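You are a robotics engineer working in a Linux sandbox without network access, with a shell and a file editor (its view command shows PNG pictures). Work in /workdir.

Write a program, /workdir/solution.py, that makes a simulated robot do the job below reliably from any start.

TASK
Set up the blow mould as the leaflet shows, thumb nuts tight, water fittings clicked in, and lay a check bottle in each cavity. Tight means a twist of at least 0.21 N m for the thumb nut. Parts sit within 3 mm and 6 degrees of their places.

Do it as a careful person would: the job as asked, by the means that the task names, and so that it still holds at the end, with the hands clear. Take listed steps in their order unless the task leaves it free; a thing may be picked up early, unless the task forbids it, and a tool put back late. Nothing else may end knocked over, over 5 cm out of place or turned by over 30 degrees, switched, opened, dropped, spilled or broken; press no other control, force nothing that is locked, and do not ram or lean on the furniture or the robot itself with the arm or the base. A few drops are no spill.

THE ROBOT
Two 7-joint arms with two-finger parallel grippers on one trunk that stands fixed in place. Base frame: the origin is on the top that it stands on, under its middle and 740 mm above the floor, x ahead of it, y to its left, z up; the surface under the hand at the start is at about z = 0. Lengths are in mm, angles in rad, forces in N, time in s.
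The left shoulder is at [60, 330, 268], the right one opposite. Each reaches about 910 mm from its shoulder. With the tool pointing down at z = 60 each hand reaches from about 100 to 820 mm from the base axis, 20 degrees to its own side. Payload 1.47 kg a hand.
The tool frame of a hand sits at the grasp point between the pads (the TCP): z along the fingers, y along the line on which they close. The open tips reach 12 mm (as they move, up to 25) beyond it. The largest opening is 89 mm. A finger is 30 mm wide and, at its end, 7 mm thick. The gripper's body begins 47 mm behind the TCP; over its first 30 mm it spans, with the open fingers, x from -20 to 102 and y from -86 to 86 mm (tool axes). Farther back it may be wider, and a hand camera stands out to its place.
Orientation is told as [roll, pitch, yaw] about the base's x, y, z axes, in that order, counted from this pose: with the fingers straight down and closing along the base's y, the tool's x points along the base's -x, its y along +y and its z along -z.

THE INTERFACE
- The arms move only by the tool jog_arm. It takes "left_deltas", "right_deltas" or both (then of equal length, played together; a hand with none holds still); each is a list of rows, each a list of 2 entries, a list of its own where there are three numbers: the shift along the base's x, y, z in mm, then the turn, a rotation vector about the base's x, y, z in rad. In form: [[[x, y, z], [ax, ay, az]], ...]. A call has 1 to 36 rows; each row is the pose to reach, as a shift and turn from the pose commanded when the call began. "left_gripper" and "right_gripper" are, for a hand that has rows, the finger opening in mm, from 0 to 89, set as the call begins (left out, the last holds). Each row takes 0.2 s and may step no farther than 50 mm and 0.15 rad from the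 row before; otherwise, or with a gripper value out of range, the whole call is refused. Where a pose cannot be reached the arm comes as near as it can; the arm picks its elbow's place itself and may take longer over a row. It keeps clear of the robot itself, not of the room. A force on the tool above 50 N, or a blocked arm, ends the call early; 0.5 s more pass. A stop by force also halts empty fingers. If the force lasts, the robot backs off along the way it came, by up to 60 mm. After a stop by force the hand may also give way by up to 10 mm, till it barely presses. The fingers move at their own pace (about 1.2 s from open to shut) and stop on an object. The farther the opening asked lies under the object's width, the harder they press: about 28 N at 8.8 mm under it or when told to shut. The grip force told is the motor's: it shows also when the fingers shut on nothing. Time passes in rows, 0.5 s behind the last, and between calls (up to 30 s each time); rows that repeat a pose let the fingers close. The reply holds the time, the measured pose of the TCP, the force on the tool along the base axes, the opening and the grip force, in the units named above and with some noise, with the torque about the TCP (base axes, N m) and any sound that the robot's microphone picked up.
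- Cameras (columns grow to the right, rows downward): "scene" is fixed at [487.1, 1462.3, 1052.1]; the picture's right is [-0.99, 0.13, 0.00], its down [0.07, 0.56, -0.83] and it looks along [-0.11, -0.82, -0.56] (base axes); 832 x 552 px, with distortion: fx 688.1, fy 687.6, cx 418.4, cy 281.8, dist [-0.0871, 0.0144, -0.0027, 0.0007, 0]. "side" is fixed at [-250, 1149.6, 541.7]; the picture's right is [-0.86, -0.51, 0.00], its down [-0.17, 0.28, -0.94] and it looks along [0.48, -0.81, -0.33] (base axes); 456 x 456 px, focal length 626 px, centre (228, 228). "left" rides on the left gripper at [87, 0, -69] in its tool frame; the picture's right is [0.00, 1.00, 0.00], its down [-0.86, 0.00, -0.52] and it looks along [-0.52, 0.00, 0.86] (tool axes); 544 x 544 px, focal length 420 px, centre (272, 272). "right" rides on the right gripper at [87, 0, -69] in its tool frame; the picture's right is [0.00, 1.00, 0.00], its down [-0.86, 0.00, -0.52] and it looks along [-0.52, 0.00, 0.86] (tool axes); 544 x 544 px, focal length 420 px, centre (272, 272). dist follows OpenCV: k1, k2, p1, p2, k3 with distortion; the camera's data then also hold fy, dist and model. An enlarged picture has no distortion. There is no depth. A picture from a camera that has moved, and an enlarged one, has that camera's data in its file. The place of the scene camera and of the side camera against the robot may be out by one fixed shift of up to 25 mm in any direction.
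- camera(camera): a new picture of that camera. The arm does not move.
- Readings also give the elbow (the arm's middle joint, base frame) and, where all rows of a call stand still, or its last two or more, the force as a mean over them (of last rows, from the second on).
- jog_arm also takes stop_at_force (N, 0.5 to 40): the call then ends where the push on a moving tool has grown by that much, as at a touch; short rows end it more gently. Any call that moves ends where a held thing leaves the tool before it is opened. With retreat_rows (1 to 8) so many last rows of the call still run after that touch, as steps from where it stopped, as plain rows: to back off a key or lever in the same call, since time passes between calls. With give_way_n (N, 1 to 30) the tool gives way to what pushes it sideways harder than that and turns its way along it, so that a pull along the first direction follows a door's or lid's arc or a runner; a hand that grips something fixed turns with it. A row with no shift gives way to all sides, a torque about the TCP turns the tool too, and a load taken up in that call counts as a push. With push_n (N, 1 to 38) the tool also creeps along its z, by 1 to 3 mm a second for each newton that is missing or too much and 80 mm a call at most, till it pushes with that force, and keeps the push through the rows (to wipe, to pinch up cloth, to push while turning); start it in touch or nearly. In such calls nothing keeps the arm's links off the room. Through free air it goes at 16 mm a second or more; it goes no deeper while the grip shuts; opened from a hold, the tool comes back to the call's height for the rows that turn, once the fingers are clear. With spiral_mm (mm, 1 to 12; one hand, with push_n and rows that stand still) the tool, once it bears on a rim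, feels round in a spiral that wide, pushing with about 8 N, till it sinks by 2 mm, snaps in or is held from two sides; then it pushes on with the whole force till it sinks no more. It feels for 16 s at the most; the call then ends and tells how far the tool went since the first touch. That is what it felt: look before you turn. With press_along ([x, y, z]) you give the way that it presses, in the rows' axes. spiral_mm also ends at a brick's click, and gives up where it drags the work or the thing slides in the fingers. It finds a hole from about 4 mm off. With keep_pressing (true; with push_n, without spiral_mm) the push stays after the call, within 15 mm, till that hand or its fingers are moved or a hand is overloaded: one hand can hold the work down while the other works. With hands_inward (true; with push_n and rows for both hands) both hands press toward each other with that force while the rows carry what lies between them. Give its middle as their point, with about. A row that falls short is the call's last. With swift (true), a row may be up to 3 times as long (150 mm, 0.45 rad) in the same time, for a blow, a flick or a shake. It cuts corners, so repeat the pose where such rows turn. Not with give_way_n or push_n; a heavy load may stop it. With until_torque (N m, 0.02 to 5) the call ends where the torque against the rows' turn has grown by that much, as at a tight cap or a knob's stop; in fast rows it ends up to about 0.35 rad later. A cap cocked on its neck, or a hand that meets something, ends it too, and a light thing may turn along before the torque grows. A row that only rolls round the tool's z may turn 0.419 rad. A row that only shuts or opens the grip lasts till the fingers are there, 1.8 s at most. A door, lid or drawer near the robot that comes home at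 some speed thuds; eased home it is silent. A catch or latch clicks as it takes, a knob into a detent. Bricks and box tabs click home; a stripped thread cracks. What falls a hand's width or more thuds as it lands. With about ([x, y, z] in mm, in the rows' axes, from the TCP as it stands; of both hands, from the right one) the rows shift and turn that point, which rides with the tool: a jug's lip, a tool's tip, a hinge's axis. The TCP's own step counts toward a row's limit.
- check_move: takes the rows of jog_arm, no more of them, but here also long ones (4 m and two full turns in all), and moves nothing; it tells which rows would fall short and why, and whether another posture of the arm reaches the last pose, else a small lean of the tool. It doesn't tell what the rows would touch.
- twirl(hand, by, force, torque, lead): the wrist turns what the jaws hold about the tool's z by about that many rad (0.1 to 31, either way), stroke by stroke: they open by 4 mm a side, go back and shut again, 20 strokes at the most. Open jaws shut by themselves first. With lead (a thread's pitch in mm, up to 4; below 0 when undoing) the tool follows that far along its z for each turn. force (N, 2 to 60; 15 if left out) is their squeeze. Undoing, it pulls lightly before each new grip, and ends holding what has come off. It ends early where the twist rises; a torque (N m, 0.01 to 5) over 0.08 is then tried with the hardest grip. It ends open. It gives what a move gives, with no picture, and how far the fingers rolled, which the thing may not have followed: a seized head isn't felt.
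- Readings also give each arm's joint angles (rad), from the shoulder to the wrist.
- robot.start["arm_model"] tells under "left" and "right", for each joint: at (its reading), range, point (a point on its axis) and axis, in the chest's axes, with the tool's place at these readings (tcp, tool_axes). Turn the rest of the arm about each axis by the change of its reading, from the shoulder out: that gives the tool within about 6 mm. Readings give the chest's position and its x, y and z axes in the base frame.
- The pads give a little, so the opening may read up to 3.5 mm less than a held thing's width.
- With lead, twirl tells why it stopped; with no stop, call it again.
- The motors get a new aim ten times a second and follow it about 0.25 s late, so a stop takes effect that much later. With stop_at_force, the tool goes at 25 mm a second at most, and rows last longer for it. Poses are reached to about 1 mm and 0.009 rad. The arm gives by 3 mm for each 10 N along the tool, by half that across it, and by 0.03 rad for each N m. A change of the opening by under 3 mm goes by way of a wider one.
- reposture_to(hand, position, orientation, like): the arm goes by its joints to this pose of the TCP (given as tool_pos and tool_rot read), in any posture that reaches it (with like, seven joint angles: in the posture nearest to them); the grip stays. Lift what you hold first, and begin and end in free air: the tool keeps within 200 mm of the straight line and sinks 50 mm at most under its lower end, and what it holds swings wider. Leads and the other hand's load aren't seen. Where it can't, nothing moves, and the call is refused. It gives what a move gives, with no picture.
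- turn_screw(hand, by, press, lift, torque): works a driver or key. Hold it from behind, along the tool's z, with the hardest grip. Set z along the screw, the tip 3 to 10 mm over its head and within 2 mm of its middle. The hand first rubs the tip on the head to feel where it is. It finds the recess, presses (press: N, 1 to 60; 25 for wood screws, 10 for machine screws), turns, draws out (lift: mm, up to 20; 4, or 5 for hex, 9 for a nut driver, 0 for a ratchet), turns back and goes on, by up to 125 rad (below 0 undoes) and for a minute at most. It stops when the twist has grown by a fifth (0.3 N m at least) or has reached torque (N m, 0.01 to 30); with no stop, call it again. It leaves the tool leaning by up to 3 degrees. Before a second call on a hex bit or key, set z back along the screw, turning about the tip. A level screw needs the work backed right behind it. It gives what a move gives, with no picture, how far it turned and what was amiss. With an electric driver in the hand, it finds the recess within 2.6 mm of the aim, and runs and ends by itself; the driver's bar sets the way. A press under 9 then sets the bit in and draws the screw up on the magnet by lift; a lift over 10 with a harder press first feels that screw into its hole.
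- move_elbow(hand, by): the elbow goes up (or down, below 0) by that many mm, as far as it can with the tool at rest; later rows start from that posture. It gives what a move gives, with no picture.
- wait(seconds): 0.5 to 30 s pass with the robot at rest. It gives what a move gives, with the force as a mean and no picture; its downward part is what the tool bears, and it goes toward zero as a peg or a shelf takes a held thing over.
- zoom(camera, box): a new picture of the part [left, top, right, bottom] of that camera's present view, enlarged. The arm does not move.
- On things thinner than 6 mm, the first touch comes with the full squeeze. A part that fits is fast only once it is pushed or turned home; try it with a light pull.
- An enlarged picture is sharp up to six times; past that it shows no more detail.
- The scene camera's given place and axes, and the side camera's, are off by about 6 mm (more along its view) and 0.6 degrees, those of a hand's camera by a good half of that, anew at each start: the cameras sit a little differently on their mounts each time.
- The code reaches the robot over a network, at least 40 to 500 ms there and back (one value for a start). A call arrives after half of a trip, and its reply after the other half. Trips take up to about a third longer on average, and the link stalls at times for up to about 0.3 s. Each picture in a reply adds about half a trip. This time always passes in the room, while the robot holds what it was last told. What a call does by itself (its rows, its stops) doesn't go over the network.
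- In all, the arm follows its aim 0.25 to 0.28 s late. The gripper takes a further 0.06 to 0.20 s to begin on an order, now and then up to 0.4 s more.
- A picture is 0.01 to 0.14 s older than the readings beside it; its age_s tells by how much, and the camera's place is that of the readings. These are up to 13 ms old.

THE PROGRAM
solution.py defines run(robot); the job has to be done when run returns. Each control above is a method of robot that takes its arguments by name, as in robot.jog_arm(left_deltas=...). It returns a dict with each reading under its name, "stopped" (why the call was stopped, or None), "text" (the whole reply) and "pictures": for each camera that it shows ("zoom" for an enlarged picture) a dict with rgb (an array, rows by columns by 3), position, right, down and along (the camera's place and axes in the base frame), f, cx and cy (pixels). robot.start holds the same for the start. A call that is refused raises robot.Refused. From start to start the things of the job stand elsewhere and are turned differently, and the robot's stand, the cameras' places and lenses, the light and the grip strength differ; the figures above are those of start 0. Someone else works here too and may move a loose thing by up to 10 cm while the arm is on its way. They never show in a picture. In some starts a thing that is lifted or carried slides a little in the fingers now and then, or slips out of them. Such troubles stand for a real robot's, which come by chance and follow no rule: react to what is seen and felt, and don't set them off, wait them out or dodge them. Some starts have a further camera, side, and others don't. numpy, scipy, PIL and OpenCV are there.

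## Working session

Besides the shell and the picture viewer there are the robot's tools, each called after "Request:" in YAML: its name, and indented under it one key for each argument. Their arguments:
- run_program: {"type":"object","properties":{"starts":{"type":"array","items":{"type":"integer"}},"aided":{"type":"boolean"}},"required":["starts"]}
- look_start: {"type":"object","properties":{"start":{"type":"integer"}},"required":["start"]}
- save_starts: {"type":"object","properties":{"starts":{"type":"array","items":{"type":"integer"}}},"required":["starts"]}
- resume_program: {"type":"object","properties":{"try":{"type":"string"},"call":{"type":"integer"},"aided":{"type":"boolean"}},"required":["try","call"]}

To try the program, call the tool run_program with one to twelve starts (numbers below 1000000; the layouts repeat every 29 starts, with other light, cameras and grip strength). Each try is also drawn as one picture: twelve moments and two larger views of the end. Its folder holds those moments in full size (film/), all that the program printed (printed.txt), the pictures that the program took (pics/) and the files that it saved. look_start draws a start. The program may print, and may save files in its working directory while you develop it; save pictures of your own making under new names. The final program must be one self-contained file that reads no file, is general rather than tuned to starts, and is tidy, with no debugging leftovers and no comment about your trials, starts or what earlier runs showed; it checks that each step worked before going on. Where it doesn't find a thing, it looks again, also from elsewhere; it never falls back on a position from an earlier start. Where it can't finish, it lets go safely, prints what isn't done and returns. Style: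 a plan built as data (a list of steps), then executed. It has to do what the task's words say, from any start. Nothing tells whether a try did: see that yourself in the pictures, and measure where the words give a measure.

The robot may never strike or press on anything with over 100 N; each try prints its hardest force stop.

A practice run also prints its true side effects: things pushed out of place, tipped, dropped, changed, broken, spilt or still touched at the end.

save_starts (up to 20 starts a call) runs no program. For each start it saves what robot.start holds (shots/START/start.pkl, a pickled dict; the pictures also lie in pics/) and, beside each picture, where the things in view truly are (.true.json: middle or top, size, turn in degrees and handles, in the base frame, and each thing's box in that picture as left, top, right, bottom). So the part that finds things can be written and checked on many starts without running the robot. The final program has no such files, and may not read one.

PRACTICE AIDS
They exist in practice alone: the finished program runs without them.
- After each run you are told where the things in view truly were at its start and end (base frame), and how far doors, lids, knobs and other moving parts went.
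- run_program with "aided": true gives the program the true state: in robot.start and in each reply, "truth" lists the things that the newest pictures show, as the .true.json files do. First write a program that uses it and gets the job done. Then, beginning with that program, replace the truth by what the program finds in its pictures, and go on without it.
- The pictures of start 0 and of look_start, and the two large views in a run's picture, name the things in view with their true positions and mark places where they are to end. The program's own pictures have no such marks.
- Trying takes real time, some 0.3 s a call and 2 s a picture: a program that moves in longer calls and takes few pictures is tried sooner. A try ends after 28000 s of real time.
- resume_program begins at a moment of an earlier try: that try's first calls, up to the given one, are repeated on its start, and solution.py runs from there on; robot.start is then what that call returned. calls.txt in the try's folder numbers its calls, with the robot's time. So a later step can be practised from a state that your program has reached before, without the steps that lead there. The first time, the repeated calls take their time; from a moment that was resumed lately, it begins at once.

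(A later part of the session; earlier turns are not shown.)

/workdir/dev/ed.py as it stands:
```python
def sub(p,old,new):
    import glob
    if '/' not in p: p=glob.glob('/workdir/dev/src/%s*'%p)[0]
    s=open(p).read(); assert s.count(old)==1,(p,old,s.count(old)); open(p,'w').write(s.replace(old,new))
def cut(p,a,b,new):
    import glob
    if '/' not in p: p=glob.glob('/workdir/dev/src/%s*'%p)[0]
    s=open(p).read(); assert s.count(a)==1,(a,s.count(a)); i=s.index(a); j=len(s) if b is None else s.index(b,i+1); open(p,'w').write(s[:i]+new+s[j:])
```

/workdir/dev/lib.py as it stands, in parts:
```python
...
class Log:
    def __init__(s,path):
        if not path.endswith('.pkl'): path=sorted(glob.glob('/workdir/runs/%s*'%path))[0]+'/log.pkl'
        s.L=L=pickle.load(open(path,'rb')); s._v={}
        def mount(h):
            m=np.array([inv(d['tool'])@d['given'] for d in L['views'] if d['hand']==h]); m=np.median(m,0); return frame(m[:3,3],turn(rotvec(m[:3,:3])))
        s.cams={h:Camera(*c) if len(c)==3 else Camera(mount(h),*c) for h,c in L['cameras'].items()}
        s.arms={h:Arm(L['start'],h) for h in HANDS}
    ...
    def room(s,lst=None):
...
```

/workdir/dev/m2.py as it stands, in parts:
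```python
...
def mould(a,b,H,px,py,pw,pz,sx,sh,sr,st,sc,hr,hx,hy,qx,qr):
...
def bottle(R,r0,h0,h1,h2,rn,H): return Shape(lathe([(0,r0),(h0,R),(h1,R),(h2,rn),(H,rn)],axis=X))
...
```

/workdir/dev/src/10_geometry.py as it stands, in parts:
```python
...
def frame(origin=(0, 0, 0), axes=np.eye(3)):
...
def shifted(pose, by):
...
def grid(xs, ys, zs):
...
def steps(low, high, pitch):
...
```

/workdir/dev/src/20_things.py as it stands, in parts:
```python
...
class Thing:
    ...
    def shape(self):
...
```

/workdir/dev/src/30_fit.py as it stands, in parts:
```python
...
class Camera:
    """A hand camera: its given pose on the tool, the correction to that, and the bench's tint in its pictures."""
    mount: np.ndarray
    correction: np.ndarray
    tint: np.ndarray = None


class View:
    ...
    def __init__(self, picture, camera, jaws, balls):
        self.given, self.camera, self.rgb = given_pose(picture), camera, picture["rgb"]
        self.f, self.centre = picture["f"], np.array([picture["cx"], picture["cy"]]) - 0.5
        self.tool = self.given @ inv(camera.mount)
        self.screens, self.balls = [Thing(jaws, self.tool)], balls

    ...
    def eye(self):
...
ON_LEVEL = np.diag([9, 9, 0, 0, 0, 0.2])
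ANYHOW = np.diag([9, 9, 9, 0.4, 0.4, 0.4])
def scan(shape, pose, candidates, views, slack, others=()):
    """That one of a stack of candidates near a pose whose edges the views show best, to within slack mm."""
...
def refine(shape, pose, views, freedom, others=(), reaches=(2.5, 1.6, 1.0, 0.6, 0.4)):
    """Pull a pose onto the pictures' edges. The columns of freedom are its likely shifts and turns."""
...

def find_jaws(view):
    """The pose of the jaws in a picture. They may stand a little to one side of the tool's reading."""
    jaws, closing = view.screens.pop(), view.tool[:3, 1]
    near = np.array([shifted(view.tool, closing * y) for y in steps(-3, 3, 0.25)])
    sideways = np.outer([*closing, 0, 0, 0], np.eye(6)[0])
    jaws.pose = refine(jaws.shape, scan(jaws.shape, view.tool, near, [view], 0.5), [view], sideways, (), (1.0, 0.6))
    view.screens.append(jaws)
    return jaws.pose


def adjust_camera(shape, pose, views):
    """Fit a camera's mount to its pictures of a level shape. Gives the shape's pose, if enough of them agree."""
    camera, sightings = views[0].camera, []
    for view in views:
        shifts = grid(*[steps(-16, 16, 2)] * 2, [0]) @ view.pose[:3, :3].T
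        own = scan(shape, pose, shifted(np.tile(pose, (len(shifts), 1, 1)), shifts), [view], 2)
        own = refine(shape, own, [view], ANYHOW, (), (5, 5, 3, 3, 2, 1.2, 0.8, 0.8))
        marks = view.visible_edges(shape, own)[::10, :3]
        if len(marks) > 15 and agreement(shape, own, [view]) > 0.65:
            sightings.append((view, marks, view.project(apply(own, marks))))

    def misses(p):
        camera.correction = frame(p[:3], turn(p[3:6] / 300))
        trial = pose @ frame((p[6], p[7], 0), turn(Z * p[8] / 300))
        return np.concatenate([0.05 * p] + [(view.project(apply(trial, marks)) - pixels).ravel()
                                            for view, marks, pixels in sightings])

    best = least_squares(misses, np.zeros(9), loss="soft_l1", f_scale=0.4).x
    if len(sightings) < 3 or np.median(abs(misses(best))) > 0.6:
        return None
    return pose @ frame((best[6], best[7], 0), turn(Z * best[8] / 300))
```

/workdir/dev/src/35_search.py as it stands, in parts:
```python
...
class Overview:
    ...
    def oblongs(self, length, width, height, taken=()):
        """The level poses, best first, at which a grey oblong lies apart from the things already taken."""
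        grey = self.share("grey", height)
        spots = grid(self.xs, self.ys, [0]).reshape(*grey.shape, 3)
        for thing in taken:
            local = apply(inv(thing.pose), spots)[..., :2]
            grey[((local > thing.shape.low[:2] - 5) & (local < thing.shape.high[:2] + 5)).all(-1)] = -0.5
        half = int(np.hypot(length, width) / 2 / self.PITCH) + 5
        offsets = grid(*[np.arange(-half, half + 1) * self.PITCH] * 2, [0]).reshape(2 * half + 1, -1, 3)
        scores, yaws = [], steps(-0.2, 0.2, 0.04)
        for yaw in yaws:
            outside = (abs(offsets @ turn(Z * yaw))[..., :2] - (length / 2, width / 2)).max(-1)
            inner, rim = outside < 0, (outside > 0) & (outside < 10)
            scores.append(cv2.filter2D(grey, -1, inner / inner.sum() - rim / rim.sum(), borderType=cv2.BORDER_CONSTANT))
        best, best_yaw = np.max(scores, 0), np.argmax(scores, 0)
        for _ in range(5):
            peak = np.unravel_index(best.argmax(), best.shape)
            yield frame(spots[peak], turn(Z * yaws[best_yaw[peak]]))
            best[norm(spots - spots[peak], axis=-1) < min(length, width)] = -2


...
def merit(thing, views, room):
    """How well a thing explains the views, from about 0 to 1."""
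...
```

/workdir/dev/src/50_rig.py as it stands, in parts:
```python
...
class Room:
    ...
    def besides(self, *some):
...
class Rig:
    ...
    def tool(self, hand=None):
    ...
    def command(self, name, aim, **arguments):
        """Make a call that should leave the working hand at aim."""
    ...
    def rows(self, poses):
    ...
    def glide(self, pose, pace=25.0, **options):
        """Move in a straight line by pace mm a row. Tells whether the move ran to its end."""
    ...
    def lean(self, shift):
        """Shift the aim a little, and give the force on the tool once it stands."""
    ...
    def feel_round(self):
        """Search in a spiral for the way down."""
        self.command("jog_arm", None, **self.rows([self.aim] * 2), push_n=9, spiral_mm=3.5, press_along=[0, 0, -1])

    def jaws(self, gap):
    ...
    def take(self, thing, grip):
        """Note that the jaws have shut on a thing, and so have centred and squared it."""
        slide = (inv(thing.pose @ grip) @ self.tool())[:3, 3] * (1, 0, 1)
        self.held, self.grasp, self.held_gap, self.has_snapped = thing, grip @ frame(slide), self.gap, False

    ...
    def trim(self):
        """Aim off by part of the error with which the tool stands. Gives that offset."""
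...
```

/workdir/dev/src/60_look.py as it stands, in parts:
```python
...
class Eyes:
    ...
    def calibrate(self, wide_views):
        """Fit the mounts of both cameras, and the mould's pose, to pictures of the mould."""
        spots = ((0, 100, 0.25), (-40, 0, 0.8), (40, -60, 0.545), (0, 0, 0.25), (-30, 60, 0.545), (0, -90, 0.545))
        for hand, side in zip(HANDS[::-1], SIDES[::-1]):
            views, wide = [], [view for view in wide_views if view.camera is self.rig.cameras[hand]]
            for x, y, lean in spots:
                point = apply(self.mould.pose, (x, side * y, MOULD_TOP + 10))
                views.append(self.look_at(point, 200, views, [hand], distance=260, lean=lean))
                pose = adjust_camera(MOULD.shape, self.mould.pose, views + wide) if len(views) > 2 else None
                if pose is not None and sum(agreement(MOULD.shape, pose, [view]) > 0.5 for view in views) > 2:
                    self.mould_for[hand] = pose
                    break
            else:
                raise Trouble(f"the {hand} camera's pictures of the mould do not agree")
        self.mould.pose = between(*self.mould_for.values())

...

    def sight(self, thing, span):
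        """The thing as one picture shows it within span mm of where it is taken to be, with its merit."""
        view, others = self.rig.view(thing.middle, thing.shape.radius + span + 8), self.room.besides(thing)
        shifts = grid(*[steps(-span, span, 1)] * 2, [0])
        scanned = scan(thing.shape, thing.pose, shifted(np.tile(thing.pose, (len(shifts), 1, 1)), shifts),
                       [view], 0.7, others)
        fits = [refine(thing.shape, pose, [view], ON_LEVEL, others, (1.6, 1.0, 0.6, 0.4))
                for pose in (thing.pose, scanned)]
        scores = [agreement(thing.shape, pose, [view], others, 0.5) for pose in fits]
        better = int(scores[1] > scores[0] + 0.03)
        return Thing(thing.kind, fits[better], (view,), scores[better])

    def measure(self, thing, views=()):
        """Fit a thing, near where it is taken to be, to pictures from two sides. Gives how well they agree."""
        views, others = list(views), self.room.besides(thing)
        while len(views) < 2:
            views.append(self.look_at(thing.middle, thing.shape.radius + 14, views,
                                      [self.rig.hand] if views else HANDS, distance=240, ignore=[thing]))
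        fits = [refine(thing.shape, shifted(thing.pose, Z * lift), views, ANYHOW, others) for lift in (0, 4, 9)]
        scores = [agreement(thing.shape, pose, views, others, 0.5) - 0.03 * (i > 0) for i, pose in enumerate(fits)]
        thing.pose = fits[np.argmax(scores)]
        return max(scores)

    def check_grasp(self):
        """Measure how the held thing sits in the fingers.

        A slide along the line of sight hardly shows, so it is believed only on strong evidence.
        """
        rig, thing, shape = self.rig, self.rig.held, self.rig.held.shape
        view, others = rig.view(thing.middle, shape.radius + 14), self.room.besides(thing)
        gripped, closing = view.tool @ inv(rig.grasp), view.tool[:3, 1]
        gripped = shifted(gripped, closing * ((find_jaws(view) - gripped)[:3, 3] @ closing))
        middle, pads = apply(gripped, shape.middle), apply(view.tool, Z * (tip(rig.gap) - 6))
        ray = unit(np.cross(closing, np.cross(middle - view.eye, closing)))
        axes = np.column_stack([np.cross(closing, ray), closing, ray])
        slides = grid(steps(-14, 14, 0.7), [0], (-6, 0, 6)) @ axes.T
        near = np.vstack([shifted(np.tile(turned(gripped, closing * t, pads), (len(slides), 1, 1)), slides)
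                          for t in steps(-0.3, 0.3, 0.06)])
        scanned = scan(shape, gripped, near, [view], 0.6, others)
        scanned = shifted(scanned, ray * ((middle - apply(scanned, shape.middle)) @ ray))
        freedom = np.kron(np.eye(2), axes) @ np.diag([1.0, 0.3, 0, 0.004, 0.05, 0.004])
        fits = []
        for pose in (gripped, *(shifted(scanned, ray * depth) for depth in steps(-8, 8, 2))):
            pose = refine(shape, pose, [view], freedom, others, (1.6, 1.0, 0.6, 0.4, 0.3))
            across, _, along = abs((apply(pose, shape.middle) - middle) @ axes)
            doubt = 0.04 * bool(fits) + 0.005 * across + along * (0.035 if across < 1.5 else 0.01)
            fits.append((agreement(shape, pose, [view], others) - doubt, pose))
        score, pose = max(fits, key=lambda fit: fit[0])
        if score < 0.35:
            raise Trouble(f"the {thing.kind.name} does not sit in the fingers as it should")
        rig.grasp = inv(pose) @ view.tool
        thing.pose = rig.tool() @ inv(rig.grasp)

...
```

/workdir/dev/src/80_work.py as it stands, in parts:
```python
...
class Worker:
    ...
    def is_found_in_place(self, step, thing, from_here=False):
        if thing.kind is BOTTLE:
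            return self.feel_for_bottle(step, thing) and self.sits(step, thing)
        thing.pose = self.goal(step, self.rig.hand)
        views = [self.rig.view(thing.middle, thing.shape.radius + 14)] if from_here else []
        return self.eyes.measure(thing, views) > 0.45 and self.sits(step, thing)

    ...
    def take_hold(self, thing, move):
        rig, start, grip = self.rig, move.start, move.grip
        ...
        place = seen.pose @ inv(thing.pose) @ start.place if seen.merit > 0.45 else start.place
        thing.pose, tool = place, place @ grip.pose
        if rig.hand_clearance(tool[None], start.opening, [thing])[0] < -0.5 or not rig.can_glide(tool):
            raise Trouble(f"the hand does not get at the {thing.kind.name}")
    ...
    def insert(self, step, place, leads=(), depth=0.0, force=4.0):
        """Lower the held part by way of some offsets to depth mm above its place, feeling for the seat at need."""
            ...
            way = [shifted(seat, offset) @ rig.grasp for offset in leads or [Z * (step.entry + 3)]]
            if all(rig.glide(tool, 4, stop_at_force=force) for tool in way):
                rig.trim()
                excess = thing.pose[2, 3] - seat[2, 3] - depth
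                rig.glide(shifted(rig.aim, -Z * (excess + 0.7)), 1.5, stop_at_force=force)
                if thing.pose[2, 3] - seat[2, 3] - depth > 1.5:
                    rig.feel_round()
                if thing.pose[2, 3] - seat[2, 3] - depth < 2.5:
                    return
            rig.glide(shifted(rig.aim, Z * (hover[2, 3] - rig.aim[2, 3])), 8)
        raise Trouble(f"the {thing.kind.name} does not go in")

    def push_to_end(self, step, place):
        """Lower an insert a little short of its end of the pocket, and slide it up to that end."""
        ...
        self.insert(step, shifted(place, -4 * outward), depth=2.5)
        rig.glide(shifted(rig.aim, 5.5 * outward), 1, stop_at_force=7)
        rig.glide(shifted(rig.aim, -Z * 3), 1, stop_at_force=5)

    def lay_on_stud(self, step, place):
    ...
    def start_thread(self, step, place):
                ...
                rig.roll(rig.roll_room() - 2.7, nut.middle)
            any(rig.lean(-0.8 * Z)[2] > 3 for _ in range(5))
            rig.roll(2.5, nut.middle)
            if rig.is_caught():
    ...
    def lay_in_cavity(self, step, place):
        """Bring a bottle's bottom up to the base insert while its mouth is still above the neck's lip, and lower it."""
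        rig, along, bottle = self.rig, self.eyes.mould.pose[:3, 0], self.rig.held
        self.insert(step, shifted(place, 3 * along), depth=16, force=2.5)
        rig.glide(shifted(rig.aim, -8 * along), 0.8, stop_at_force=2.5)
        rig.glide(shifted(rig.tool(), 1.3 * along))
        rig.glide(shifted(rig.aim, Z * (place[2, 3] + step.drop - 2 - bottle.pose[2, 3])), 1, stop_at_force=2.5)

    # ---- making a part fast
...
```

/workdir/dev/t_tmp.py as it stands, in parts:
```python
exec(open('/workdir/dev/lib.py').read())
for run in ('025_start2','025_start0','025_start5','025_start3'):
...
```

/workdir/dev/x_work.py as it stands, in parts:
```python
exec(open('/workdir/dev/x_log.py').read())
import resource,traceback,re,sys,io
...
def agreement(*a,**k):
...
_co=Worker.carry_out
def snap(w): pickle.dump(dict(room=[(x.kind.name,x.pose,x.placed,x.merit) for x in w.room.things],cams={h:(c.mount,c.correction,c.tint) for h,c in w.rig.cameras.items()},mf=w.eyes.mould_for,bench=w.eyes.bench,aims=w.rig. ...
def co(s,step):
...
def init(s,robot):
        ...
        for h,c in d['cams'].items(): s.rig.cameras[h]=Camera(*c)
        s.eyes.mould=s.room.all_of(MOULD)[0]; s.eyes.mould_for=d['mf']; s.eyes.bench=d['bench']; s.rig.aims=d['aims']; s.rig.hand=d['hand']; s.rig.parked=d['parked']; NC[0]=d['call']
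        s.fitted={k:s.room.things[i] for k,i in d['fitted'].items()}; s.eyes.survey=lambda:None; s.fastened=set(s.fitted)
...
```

```bash
cd /workdir; python3 - <<'E'
import sys; sys.path.insert(0,'/workdir/dev')
from ed import *
sub('60','''        gripped = shifted(gripped, closing * ((find_jaws(view) - gripped)[:3, 3] @ closing))
''','')
cut('30','def find_jaws(view):','def adjust_camera(','''def jaws_aside(view):
    """How far a picture shows the jaws to stand aside of the tool's reading."""
    jaws, closing = view.screens.pop(), view.tool[:3, 1]
    near = np.array([shifted(view.tool, closing * y) for y in steps(-3, 3, 0.25)])
    sideways = np.outer([*closing, 0, 0, 0], np.eye(6)[0])
    pose = refine(jaws.shape, scan(jaws.shape, view.tool, near, [view], 0.5), [view], sideways, (), (1.0, 0.6))
    view.screens.append(jaws)
    return (pose - view.tool)[:3, 3] @ closing


''')
sub('30','''    """A hand camera: its given pose on the tool, the correction to that, and the bench's tint in its pictures."""
    mount: np.ndarray
    correction: np.ndarray
    tint: np.ndarray = None
''','''    mount: np.ndarray           # its given pose on the tool
    correction: np.ndarray      # and the correction to that
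    tint: np.ndarray = None     # the bench's tint in its pictures
    aside: float = 0.0          # how far it shows the jaws aside of the tool's reading
''')
sub('30','''[Thing(jaws, self.tool)], balls''','''[Thing(jaws, self.tool @ frame(Y * camera.aside))], balls''')
sub('60','''                    self.mould_for[hand] = pose
''','''                    self.mould_for[hand] = pose
                    self.rig.cameras[hand].aside = np.median([jaws_aside(view) for view in views + wide])
''')
sub('60','np.diag([1.0, 0.3, 0, 0.004, 0.05, 0.004])','np.diag([1.0, 0.5, 0, 0.004, 0.05, 0.004])')
sub('50','''        slide = (inv(thing.pose @ grip) @ self.tool())[:3, 3] * (1, 0, 1)
''','''        slide = (inv(thing.pose @ grip) @ self.tool())[:3, 3] * (1, 0, 1) - Y * self.cameras[self.hand].aside
''')
sub('80','''        thing.pose, tool = place, place @ grip.pose
''','''        thing.pose, tool = place, place @ grip.pose @ frame(-Y * rig.cameras[rig.hand].aside)
''')
# measure with scan
sub('60','''        fits = [refine(thing.shape, shifted(thing.pose, Z * lift), views, ANYHOW, others) for lift in (0, 4, 9)]
''','''        guesses = [thing.pose, shifted(thing.pose, 4 * Z), shifted(thing.pose, 9 * Z), self.slid(thing, views, 14)]
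        fits = [refine(thing.shape, pose, views, ANYHOW, others) for pose in guesses]
''')
cut('60','''    def sight(self''','''        scores = [agreement(thing.shape, pose, [view]''','''    def slid(self, thing, views, span):
        """The pose that suits the views best of those to which a thing may have slid by up to span mm."""
        shifts = grid(*[steps(-span, span, 1)] * 2, [0])
        near = shifted(np.tile(thing.pose, (len(shifts), 1, 1)), shifts)
        return scan(thing.shape, thing.pose, near, views, 0.7, self.room.besides(thing))

    def sight(self, thing, span):
        """The thing as one picture shows it within span mm of where it is taken to be, with its merit."""
        view, others = self.rig.view(thing.middle, thing.shape.radius + span + 8), self.room.besides(thing)
        fits = [refine(thing.shape, pose, [view], ON_LEVEL, others, (1.6, 1.0, 0.6, 0.4))
                for pose in (thing.pose, self.slid(thing, [view], span))]
''')
sub('80','self.eyes.measure(thing, views) > 0.45','self.eyes.measure(thing, views) > 0.55')
# spiral
sub('50','''        """Search in a spiral for the way down."""
        self.command("jog_arm", None, **self.rows([self.aim] * 2), push_n=9, spiral_mm=3.5, press_along=[0, 0, -1])
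''','''        """Search in a spiral for the way down, and then lift the tool until it bears no more."""
        self.command("jog_arm", None, **self.rows([self.aim] * 2), push_n=9, spiral_mm=3.5, press_along=[0, 0, -1])
        low = self.tool()[2, 3]
        for _ in range(8):
            if self.tool()[2, 3] < low + 1.8:
                self.lean(1.3 * Z)
        self.aims[self.hand] = self.tool()
''')
cut('80','''            if all(rig.glide(tool, 4, stop_at_force=force) for tool in way):''','''            rig.glide(shifted(rig.aim, Z * (hover''','''            if all(rig.glide(tool, 4, stop_at_force=force) for tool in way):
                rig.trim()
                if self.lower_to(seat[2, 3] + depth, force) < 1.5:
                    return
                rig.feel_round()
                if self.lower_to(seat[2, 3] + depth, force) < 2.2:
                    return
''')
sub('80','''    def push_to_end(self''','''    def lower_to(self, height, force):
        """Lower the held part to a height, or until it bears. Gives how far above that height it is then."""
        rig = self.rig
        rig.glide(shifted(rig.aim, Z * (height - 0.7 - rig.held.pose[2, 3])), 1.5, stop_at_force=force)
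        return rig.held.pose[2, 3] - height

    def push_to_end(self''')
sub('80','''        rig.glide(shifted(rig.aim, 5.5 * outward), 1, stop_at_force=7)
        rig.glide(shifted(rig.aim, -Z * 3), 1, stop_at_force=5)
''','''        short = (place - rig.held.pose)[:3, 3] @ outward
        rig.glide(shifted(rig.aim, (short + 1.5) * outward), 1, stop_at_force=7)
        self.lower_to(place[2, 3], 5)
''')
sub('80','''        rig, along, bottle = self.rig, self.eyes.mould.pose[:3, 0], self.rig.held
''','''        rig, along = self.rig, self.eyes.mould.pose[:3, 0]
''')
sub('80','''        rig.glide(shifted(rig.aim, Z * (place[2, 3] + step.drop - 2 - bottle.pose[2, 3])), 1, stop_at_force=2.5)
''','''        self.lower_to(place[2, 3] + step.drop - 1.3, 2.5)
''')
sub('80','''            any(rig.lean(-0.8 * Z)[2] > 3 for _ in range(5))
''','''            for _ in range(5):
                if rig.lean(-0.8 * Z)[2] > 3:
                    break
''')
sub('/workdir/dev/x_log.py','(c.mount,c.correction,c.tint)','(c.mount,c.correction,c.tint,c.aside)')
sub('/workdir/dev/x_work.py','(c.mount,c.correction,c.tint)','(c.mount,c.correction,c.tint,c.aside)')
sub('/workdir/dev/lib.py','if len(c)==3','if len(c)>=3')
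sub('/workdir/dev/x_work.py',"s.rig.aims=d['aims']; s.rig.hand=d['hand']; s.rig.parked=d['parked'];","s.rig.hand=d['hand']; s.rig.parked=set();")
E
awk '/STEP thumb nut on the far/,/STEP blue water/' runs/025_start2/verbose.txt | cut -c1-200 | grep -v repos | head -90
```

```text
== STEP thumb nut on the far stud call 407 real 1019
 move thumb nut [ 159. -126.    7.] left c2.0(1.8 0.1 0.1) tilt 0->0 open 14 tip [0. 0. 5.] end [ 373. -151.   48.] 0s
   #409 jog_a l [0. 0. 0.] 1 {'left_gripper': 41.4} -> [ 158.6 -125.8  104.9] F [-0.2 -0.8  0. ] gap 41.8 left_mean force: [-0.04, 0.08, 0.07]
  sight v114 thumb nut shift [-1.47 -0.68  0.  ] turn 0.000 merit 0.80
   #412 jog_a l [ -1.5  -0.7 -59. ] 12 {'stop_at_force': 4.0} -> [ 156.7 -126.2   45.5] F [-0.3  0.1 -0.3] gap 41.8 
   #413 jog_a l [ 0.3 -0.2  0.2] 1  -> [ 156.7 -126.3   45.8] F [ 0.3 -0.2  0.4] gap 41.8 
   #414 jog_a l [  0.   0. -16.] 7 {'stop_at_force': 4.0} -> [ 157.1 -126.7   29.9] F [0.6 0.2 0.1] gap 41.8 
   #415 jog_a l [0. 0. 0.] 1 {'left_gripper': 0.0} -> [ 157.1 -126.8   30. ] F [ 0.3 -0.8  0.6] gap 27.4 left_mean force: [0.03, 0.15, 0.16]
   #416 jog_a l [ 0.  0. 75.] 16 {'stop_at_force': 15} -> [ 157.6 -126.9  105.5] F [-0.5 -0.3 -0.8] gap 27.4 
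  grasp v115 thumb nut slide [ 0.22 -0.07  0.21] turn [ -0. -14.  -0.] agree 0.43 true slide [-432.36  180.82   75.55] tilt 0
  mould v116 vs own [-0.49 -0.1   0.  ] vs mean [-0.95 -0.13  0.  ] yaw 1.5 agree 0.84
   #420 jog_a l [ -1.5  -0.8 -13.4] 4 {'stop_at_force': 3} -> [ 371.6 -152.2   91.9] F [-0.5 -0.4 -1.2] gap 27.4 
   #421 jog_a l [ 0.1  0.2 -0.3] 1  -> [ 371.9 -151.7   91.2] F [-0.4 -0.6 -0.7] gap 27.4 
   #422 jog_a l [ 0.   0.  -6.2] 5 {'stop_at_force': 3} -> [ 371.3 -151.5   85.5] F [-1.   0.   0.5] gap 27.2 stopped in row 5 (left hand): touch
   #423 jog_a l [ 0.   0.  -0.8] 4  -> [ 371.3 -151.6   85.5] F [-1.1  4.1  3.5] gap 27.2 left_mean force: [-1.08, 2.87, 2.72]
   #424 jog_a l [ 0.   0.  -0.8] 4  -> [ 371.2 -151.6   85.5] F [-1.3  3.2  2.2] gap 27.2 left_mean force: [-1.35, 3.41, 3.06]
   #425 jog_a l [-0.5  1.1  0. ] 19  -> [ 373.1 -149.4   85. ] F [2.6 1.1 1.7] gap 26.0 
   #426 jog_a l [1.7 1.1 1.1] 1  -> [ 373.1 -149.4   85. ] F [-0.1 -0.8  0.1] gap 26.0 
   #427 jog_a l [0.  0.  1.3] 4  -> [ 373.1 -149.4   85. ] F [ 0.9 -0.8 -3. ] gap 26.0 left_mean force: [0.77, -0.7, -2.12]
   #428 jog_a l [0.  0.  1.3] 4  -> [ 373.1 -149.4   85. ] F [ 2.3 -2.8 -6.8] gap 26.0 left_mean force: [1.57, -2.62, -6.74]
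   #429 jog_a l [ 0.   0.  -2.6] 1  -> [ 373.1 -149.4   85. ] F [-0.8  0.8 -0.7] gap 26.0 
   #430 jog_a l [0. 0. 0.] 1 {'left_gripper': 35.0} -> [ 373.1 -149.4   84.9] F [0.3 0.5 0.2] gap 35.2 left_mean force: [-0.1, 0.22, 0.06]
   #431 jog_a l [-0.3 -1.7 -0.4] 1 {'stop_at_force': 5} -> [ 372.6 -151.6   84.8] F [ 0.2  0.4 -0.3] gap 35.2 
   #432 twirl l   {'by': 20, 'lead': 1.25, 'torque': 0.32} -> [ 372.8 -150.1   81.7] F [ 0.2 -0.2 -0.3] gap 39.6 left_mean force: [-0.04, 0.16, -0.04] | fingers rolled: 18.326 | strokes: 7
   #433 twirl l   {'by': 20, 'lead': 1.25, 'torque': 0.32} -> [ 372.8 -149.7   79. ] F [-0.4 -0.1 -1.2] gap 39.0 left_mean force: [-0.21, 0.08, -0.14] | fingers rolled: 15.708 | strokes: 6
   #434 twirl l   {'by': 20, 'lead': 1.25, 'torque': 0.32} -> [ 373.6 -149.1   79.3] F [-0.3 -0.3  0.6] gap 39.0 left_mean force: [-0.24, -0.16, -0.27] | fingers rolled: 1.745 | strokes: 3 | stopped: 
   #435 jog_a l [0. 0. 0.] 1 {'left_gripper': 37.4} -> [ 373.6 -149.1   79.3] F [ 0.1 -0.2  0.4] gap 37.1 left_mean force: [0.16, -0.04, 0.02]
   #436 jog_a l [-0.2  0.1 20.1] 5 {'stop_at_force': 15} -> [ 373.5 -149.4   99.5] F [-0.4 -1.  -1.7] gap 37.1 
   #439 jog_a l [0. 0. 0.] 1 {'left_gripper': 89.0} -> [ 408.9 -161.   191.8] F [-0.3 -0.8 -0.6] gap 88.7 left_mean force: [0.07, 0.14, 0.1]
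  measure v118 thumb nut off [-0.24  0.15  0.13] turn 0.023 merit 0.88 true off [-174.79 -435.86  -48.1 ] tilt 0
== STEP thumb nut on the near stud call 440 real 1211
 move thumb nut [ 199. -588.    7.] right c3.1(1.8 0.3 0.7) tilt 0->0 open 14 tip [0. 0. 5.] end [ 237. -151.   48.] 0s
   #445 jog_a r [0. 0. 0.] 1 {'right_gripper': 41.4} -> [ 198.8 -588.4  104.9] F [0.3 0.4 0.5] gap 40.8 right_mean force: [-0.03, 0.12, 0.06]
  sight v119 thumb nut shift [-0.1   0.19 -0.  ] turn 0.000 merit 0.76
   #448 jog_a r [ -0.1   0.2 -59. ] 12 {'stop_at_force': 4.0} -> [ 198.5 -588.1   46. ] F [ 0.3 -0.3 -0.4] gap 40.8 
   #449 jog_a r [  0.   0. -16.] 7 {'stop_at_force': 4.0} -> [ 198.6 -588.5   30.1] F [-0.1  0.  -0.5] gap 40.8 
   #450 jog_a r [0. 0. 0.] 1 {'right_gripper': 0.0} -> [ 198.6 -588.5   30.2] F [0.  0.4 0.1] gap 26.9 right_mean force: [-0.06, 0.12, 0.0]
   #451 jog_a r [-0.  0. 75.] 16 {'stop_at_force': 15} -> [ 198.3 -588.3  105.3] F [ 0.5  0.2 -0.1] gap 26.9 
  grasp v120 thumb nut slide [-3.96 -0.32  1.74] turn [ -0. -29.   0.] agree 0.53 true slide [-0.97 -2.07  0.37] tilt 0
  mould v121 vs own [-0.6  -0.57  0.  ] vs mean [-0.15 -0.38  0.  ] yaw -0.8 agree 0.72
   #456 jog_a r [  2.9   2.2 -11.5] 4 {'stop_at_force': 3} -> [ 239.5 -148.8   93.7] F [-0.4  0.3 -0.1] gap 26.9 
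   #457 jog_a r [ 0.3  0.  -0.2] 1  -> [ 239.4 -148.8   93.7] F [ 0.3  0.2 -0.7] gap 26.9 
   #458 jog_a r [ 0.   0.  -6.8] 5 {'stop_at_force': 3} -> [ 239.9 -148.7   88.3] F [-0.9  0.3 -0.5] gap 26.9 stopped in row 5 (right hand): touch
   #459 jog_a r [ 0.   0.  -0.8] 4  -> [ 240.1 -148.6   88.3] F [-0.9 -0.2  2.6] gap 26.9 right_mean force: [-0.55, -0.46, 2.76]
   #460 jog_a r [ 0.   0.  -0.8] 4  -> [ 240.1 -148.5   88.3] F [-0.6 -0.1  3.1] gap 26.9 right_mean force: [-0.11, -0.48, 2.81]
   #461 jog_a r [ 0.   0.  -0.8] 4  -> [ 240.6 -148.2   88.1] F [ 0.4 -0.8  4. ] gap 25.9 right_mean force: [-0.39, -0.43, 4.28]
   #462 jog_a r [-3.5 -5.2  0. ] 19  -> [ 237. -154.   88.] F [ 0.1 -2.2  6. ] gap 25.9 
   #463 jog_a r [ 0.3 -0.1  2.1] 1  -> [ 236.7 -154.8   88.1] F [0.4 0.6 0.5] gap 25.9 
   #464 jog_a r [0.  0.  1.3] 4  -> [ 237.  -154.7   89. ] F [ 0.4  0.  -0.7] gap 25.9 right_mean force: [0.0, -0.32, -0.8]
   #465 jog_a r [0.  0.  1.3] 4  -> [ 236.9 -154.    91.1] F [ 0.6  0.2 -0.5] gap 25.9 right_mean force: [0.22, -0.19, -0.44]
   #466 jog_a r [0.  0.  1.3] 4  -> [ 236.8 -154.1   92. ] F [-0.6  0.3 -0.2] gap 25.9 right_mean force: [-0.16, -0.21, -0.51]
   #467 jog_a r [0.  0.  1.3] 4  -> [ 236.7 -154.2   92.9] F [ 0.5 -0.4  0. ] gap 25.9 right_mean force: [-0.04, -0.01, -0.38]
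   #468 jog_a r [0.  0.  1.3] 4  -> [ 236.6 -154.4   94.8] F [ 0.4 -0.3 -0.8] gap 25.9 right_mean force: [-0.09, 0.39, -0.43]
   #469 jog_a r [-0.4 -0.4  0.3] 1  -> [ 236.6 -154.4   94.8] F [ 0.3 -0.1 -0.1] gap 25.9 
   #470 jog_a r [-0.   0.  12.3] 3 {'stop_at_force': 15} -> [ 236.4 -154.5  107.2] F [-0.4 -0.2 -0.1] gap 25.9 
  grasp v122 thumb nut slide [ 0.18 -0.15  0.18] turn [ -0. -32.  -0.] agree 0.58 true slide [ 1.85 -0.03 -1.69] tilt 3
  mould v123 vs own [0.41 0.51 0.  ] vs mean [0.86 0.7  0.  ] yaw 0.2 agree 0.76
   #473 jog_a r [  3.8   5.9 -13.5] 21 {'stop_at_force': 3} -> [ 240.2 -148.7   93.9] F [-0.6 -0.1 -1.1] gap 25.9 
   #474 jog_a r [ 0.   0.  -6.7] 5 {'stop_at_force': 3} -> [ 240.3 -148.7   88.1] F [0.  0.6 0.1] gap 25.9 stopped in row 5 (right hand): touch
   #475 jog_a r [ 0.   0.  -0.8] 4  -> [ 240.4 -148.6   88.1] F [ 0.  -1.   2.4] gap 25.9 right_mean force: [-0.51, -0.65, 2.69]
   #476 jog_a r [ 0.   0.  -0.8] 4  -> [ 240.4 -148.6   88.1] F [-0.4 -0.3  3.4] gap 25.9 right_mean force: [-0.33, -0.39, 2.64]
   #477 jog_a r [ 0.   0.  -0.8] 4  -> [ 240.7 -148.4   88. ] F [-1.  -0.9  6. ] gap 25.9 right_mean force: [-1.39, -1.11, 4.98]
   #478 jog_a r [-2.8 -4.2  0. ] 19  -> [ 238.5 -152.1   88.2] F [-0.4 -2.   8.1] gap 25.9 
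   #479 jog_a r [1.  0.6 2.5] 1  -> [ 238.8 -151.1   88.2] F [ 0.1 -1.3  2.4] gap 25.9 
   #480 jog_a r [0.  0.  1.3] 4  -> [ 238.8 -151.3   89.2] F [ 0.  -0.3  0.4] gap 25.9 right_mean force: [0.18, 0.23, -0.51]
   #481 jog_a r [0.  0.  1.3] 4  -> [ 238.5 -152.3   90. ] F [ 0.4  0.8 -0.8] gap 25.9 right_mean force: [0.04, 0.38, -0.24]
   #482 jog_a r [0.  0.  1.3] 4  -> [ 238.7 -152.2   90.9] F [-0.2 -0.9 -1.3] gap 25.9 right_mean force: [0.21, -0.42, -0.22]
   #483 jog_a r [0.  0.  1.3] 4  -> [ 238.6 -152.2   92.5] F [ 0.3 -0.4 -0.1] gap 25.9 right_mean force: [-0.11, 0.02, -0.52]
   #484 jog_a r [0.  0.  1.3] 4  -> [ 238.8 -151.1   94.5] F [-0.4  0.3 -0.4] gap 25.9 right_mean force: [-0.15, -0.13, -0.15]
   #485 jog_a r [ 0.3  1.  -0.2] 1  -> [ 238.8 -151.1   94.4] F [ 0.3  0.2 -0.9] gap 25.9 
   #486 jog_a r [ 0.  0. 13.] 3 {'stop_at_force': 15} -> [ 238.5 -150.7  106.9] F [ 0.   0.8 -0.5] gap 25.9 
thumb nut on the near stud: the thumb nut does not take the thread.
   #489 jog_a r [  0.  -0. -66.] 14 {'stop_at_force': 2.5} -> [ 198.1 -590.9   41.4] F [ 0.3 -0.1 -0.7] gap 25.9 
   #490 jog_a r [  0.  -0. -10.] 5 {'stop_at_force': 2.5} -> [ 198.4 -591.2   31.4] F [ 0.6  0.4 -0.4] gap 25.9 
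   #491 jog_a r [0. 0. 0.] 1 {'right_gripper': 41.4} -> [ 198.4 -591.2   31.4] F [0.4 0.6 1. ] gap 41.1 right_mean force: [-0.17, 0.11, -0.07]
   #492 jog_a r [-0.   0.  68.3] 14 {'stop_at_force': 15} -> [ 198.3 -591.3  100.1] F [-0.5 -0.5  0.4] gap 41.1 
   #494 jog_a r [0. 0. 0.] 1 {'right_gripper': 89.0} -> [ 178.2 -663.8  210.4] F [ 0.8 -0.4 -0.5] gap 89.1 right_mean force: [-0.03, 0.01, 0.03]
  identify#22 ['nut'] [ 199. -588.    6.] -> thumb nut [ 199.1 -591.     7. ] tilt 0 merit 0.79 0.2s
 move thumb nut [ 199. -591.    7.] right c2.6(1.8 0.2 0.6) tilt 0->0 open 14 tip [0. 0. 5.] end [ 237. -151.   48.] 0s
   #499 jog_a r [0. 0. 0.] 1 {'right_gripper': 41.4} -> [ 199.4 -590.7  104.3] F [ 1.5  0.6 -0.9] gap 41.0 right_mean force: [-0.23, 0.2, 0.17]
  sight v126 thumb nut shift [-0.36 -0.47  0.  ] turn 0.000 merit 0.78
   #502 jog_a r [ -0.4  -0.5 -59. ] 12 {'stop_at_force': 4.0} -> [ 198.7 -591.1   45.3] F [-0.5 -0.6  0.7] gap 41.0 
   #503 jog_a r [ 0.  -0.2  0.3] 1  -> [ 198.7 -591.    45.4] F [ 0.5 -0.6 -0.7] gap 41.0 
   #504 jog_a r [ -0.   0. -16.] 7 {'stop_at_force': 4.0} -> [ 198.9 -591.4   29.9] F [0.5 0.5 0.5] gap 41.0 
   #505 jog_a r [0. 0. 0.] 1 {'right_gripper': 0.0} -> [ 198.9 -591.5   30. ] F [ 0.3  0.  -0.5] gap 27.7 right_mean force: [-0.21, -0.33, 0.38]
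   #506 jog_a r [ 0.  0. 75.] 15 {'stop_at_force': 15} -> [ 198.5 -590.5  104.9] F [-0.3  0.5 -0.5] gap 27.7 
  grasp v127 thumb nut slide [-0.18 -0.38 -0.17] turn [-0.  9.  0.] agree 0.57 true slide [ 0.97 -1.74 -0.34] tilt 1
  mould v128 vs own [-0.4 -0.8  0. ] vs mean [ 0.06 -0.61  0.  ] yaw -0.7 agree 0.73
   #511 jog_a r [  0.6  -0.6 -13.8] 4 {'stop_at_force': 3} -> [ 237.4 -150.9   91. ] F [ 0.2  0.1 -1.3] gap 27.7 
   #512 jog_a r [ 0.1 -0.4 -0. ] 1  -> [ 237.7 -150.8   91.2] F [ 0.5  0.2 -0.5] gap 27.7 
```

```bash
cd /workdir; ls; ls dev dev/src; wc -l dev/src/*.py
```

```text
dev
pics
runs
shots
solution.py
start0
v
dev:
ba.py
base.py
build.py
ed.py
gt.py
kin.py
lib.py
m1.py
m2.py
m3.py
m4.py
measure.py
mont.py
ortho.py
plot.py
src
src_023
t_arm.py
t_col.py
t_grasp.py
t_id.py
t_plan.py
t_probe.py
t_ray.py
t_route.py
t_self.py
t_show.py
t_tmp.py
t_unex.py
t_v.py
truth.py
x_log.py
x_probe.py
x_probe2.py
x_self.py
x_survey.py
x_t.py
x_work.py

dev/src:
10_geometry.py
20_things.py
30_fit.py
35_search.py
40_arm.py
50_rig.py
60_look.py
70_grasp.py
80_work.py
90_plan.py
95_run.py
   235 dev/src/10_geometry.py
   131 dev/src/20_things.py
   233 dev/src/30_fit.py
   250 dev/src/35_search.py
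   138 dev/src/40_arm.py
   325 dev/src/50_rig.py
   287 dev/src/60_look.py
   163 dev/src/70_grasp.py
   286 dev/src/80_work.py
    40 dev/src/90_plan.py
    15 dev/src/95_run.py
  2103 total
```

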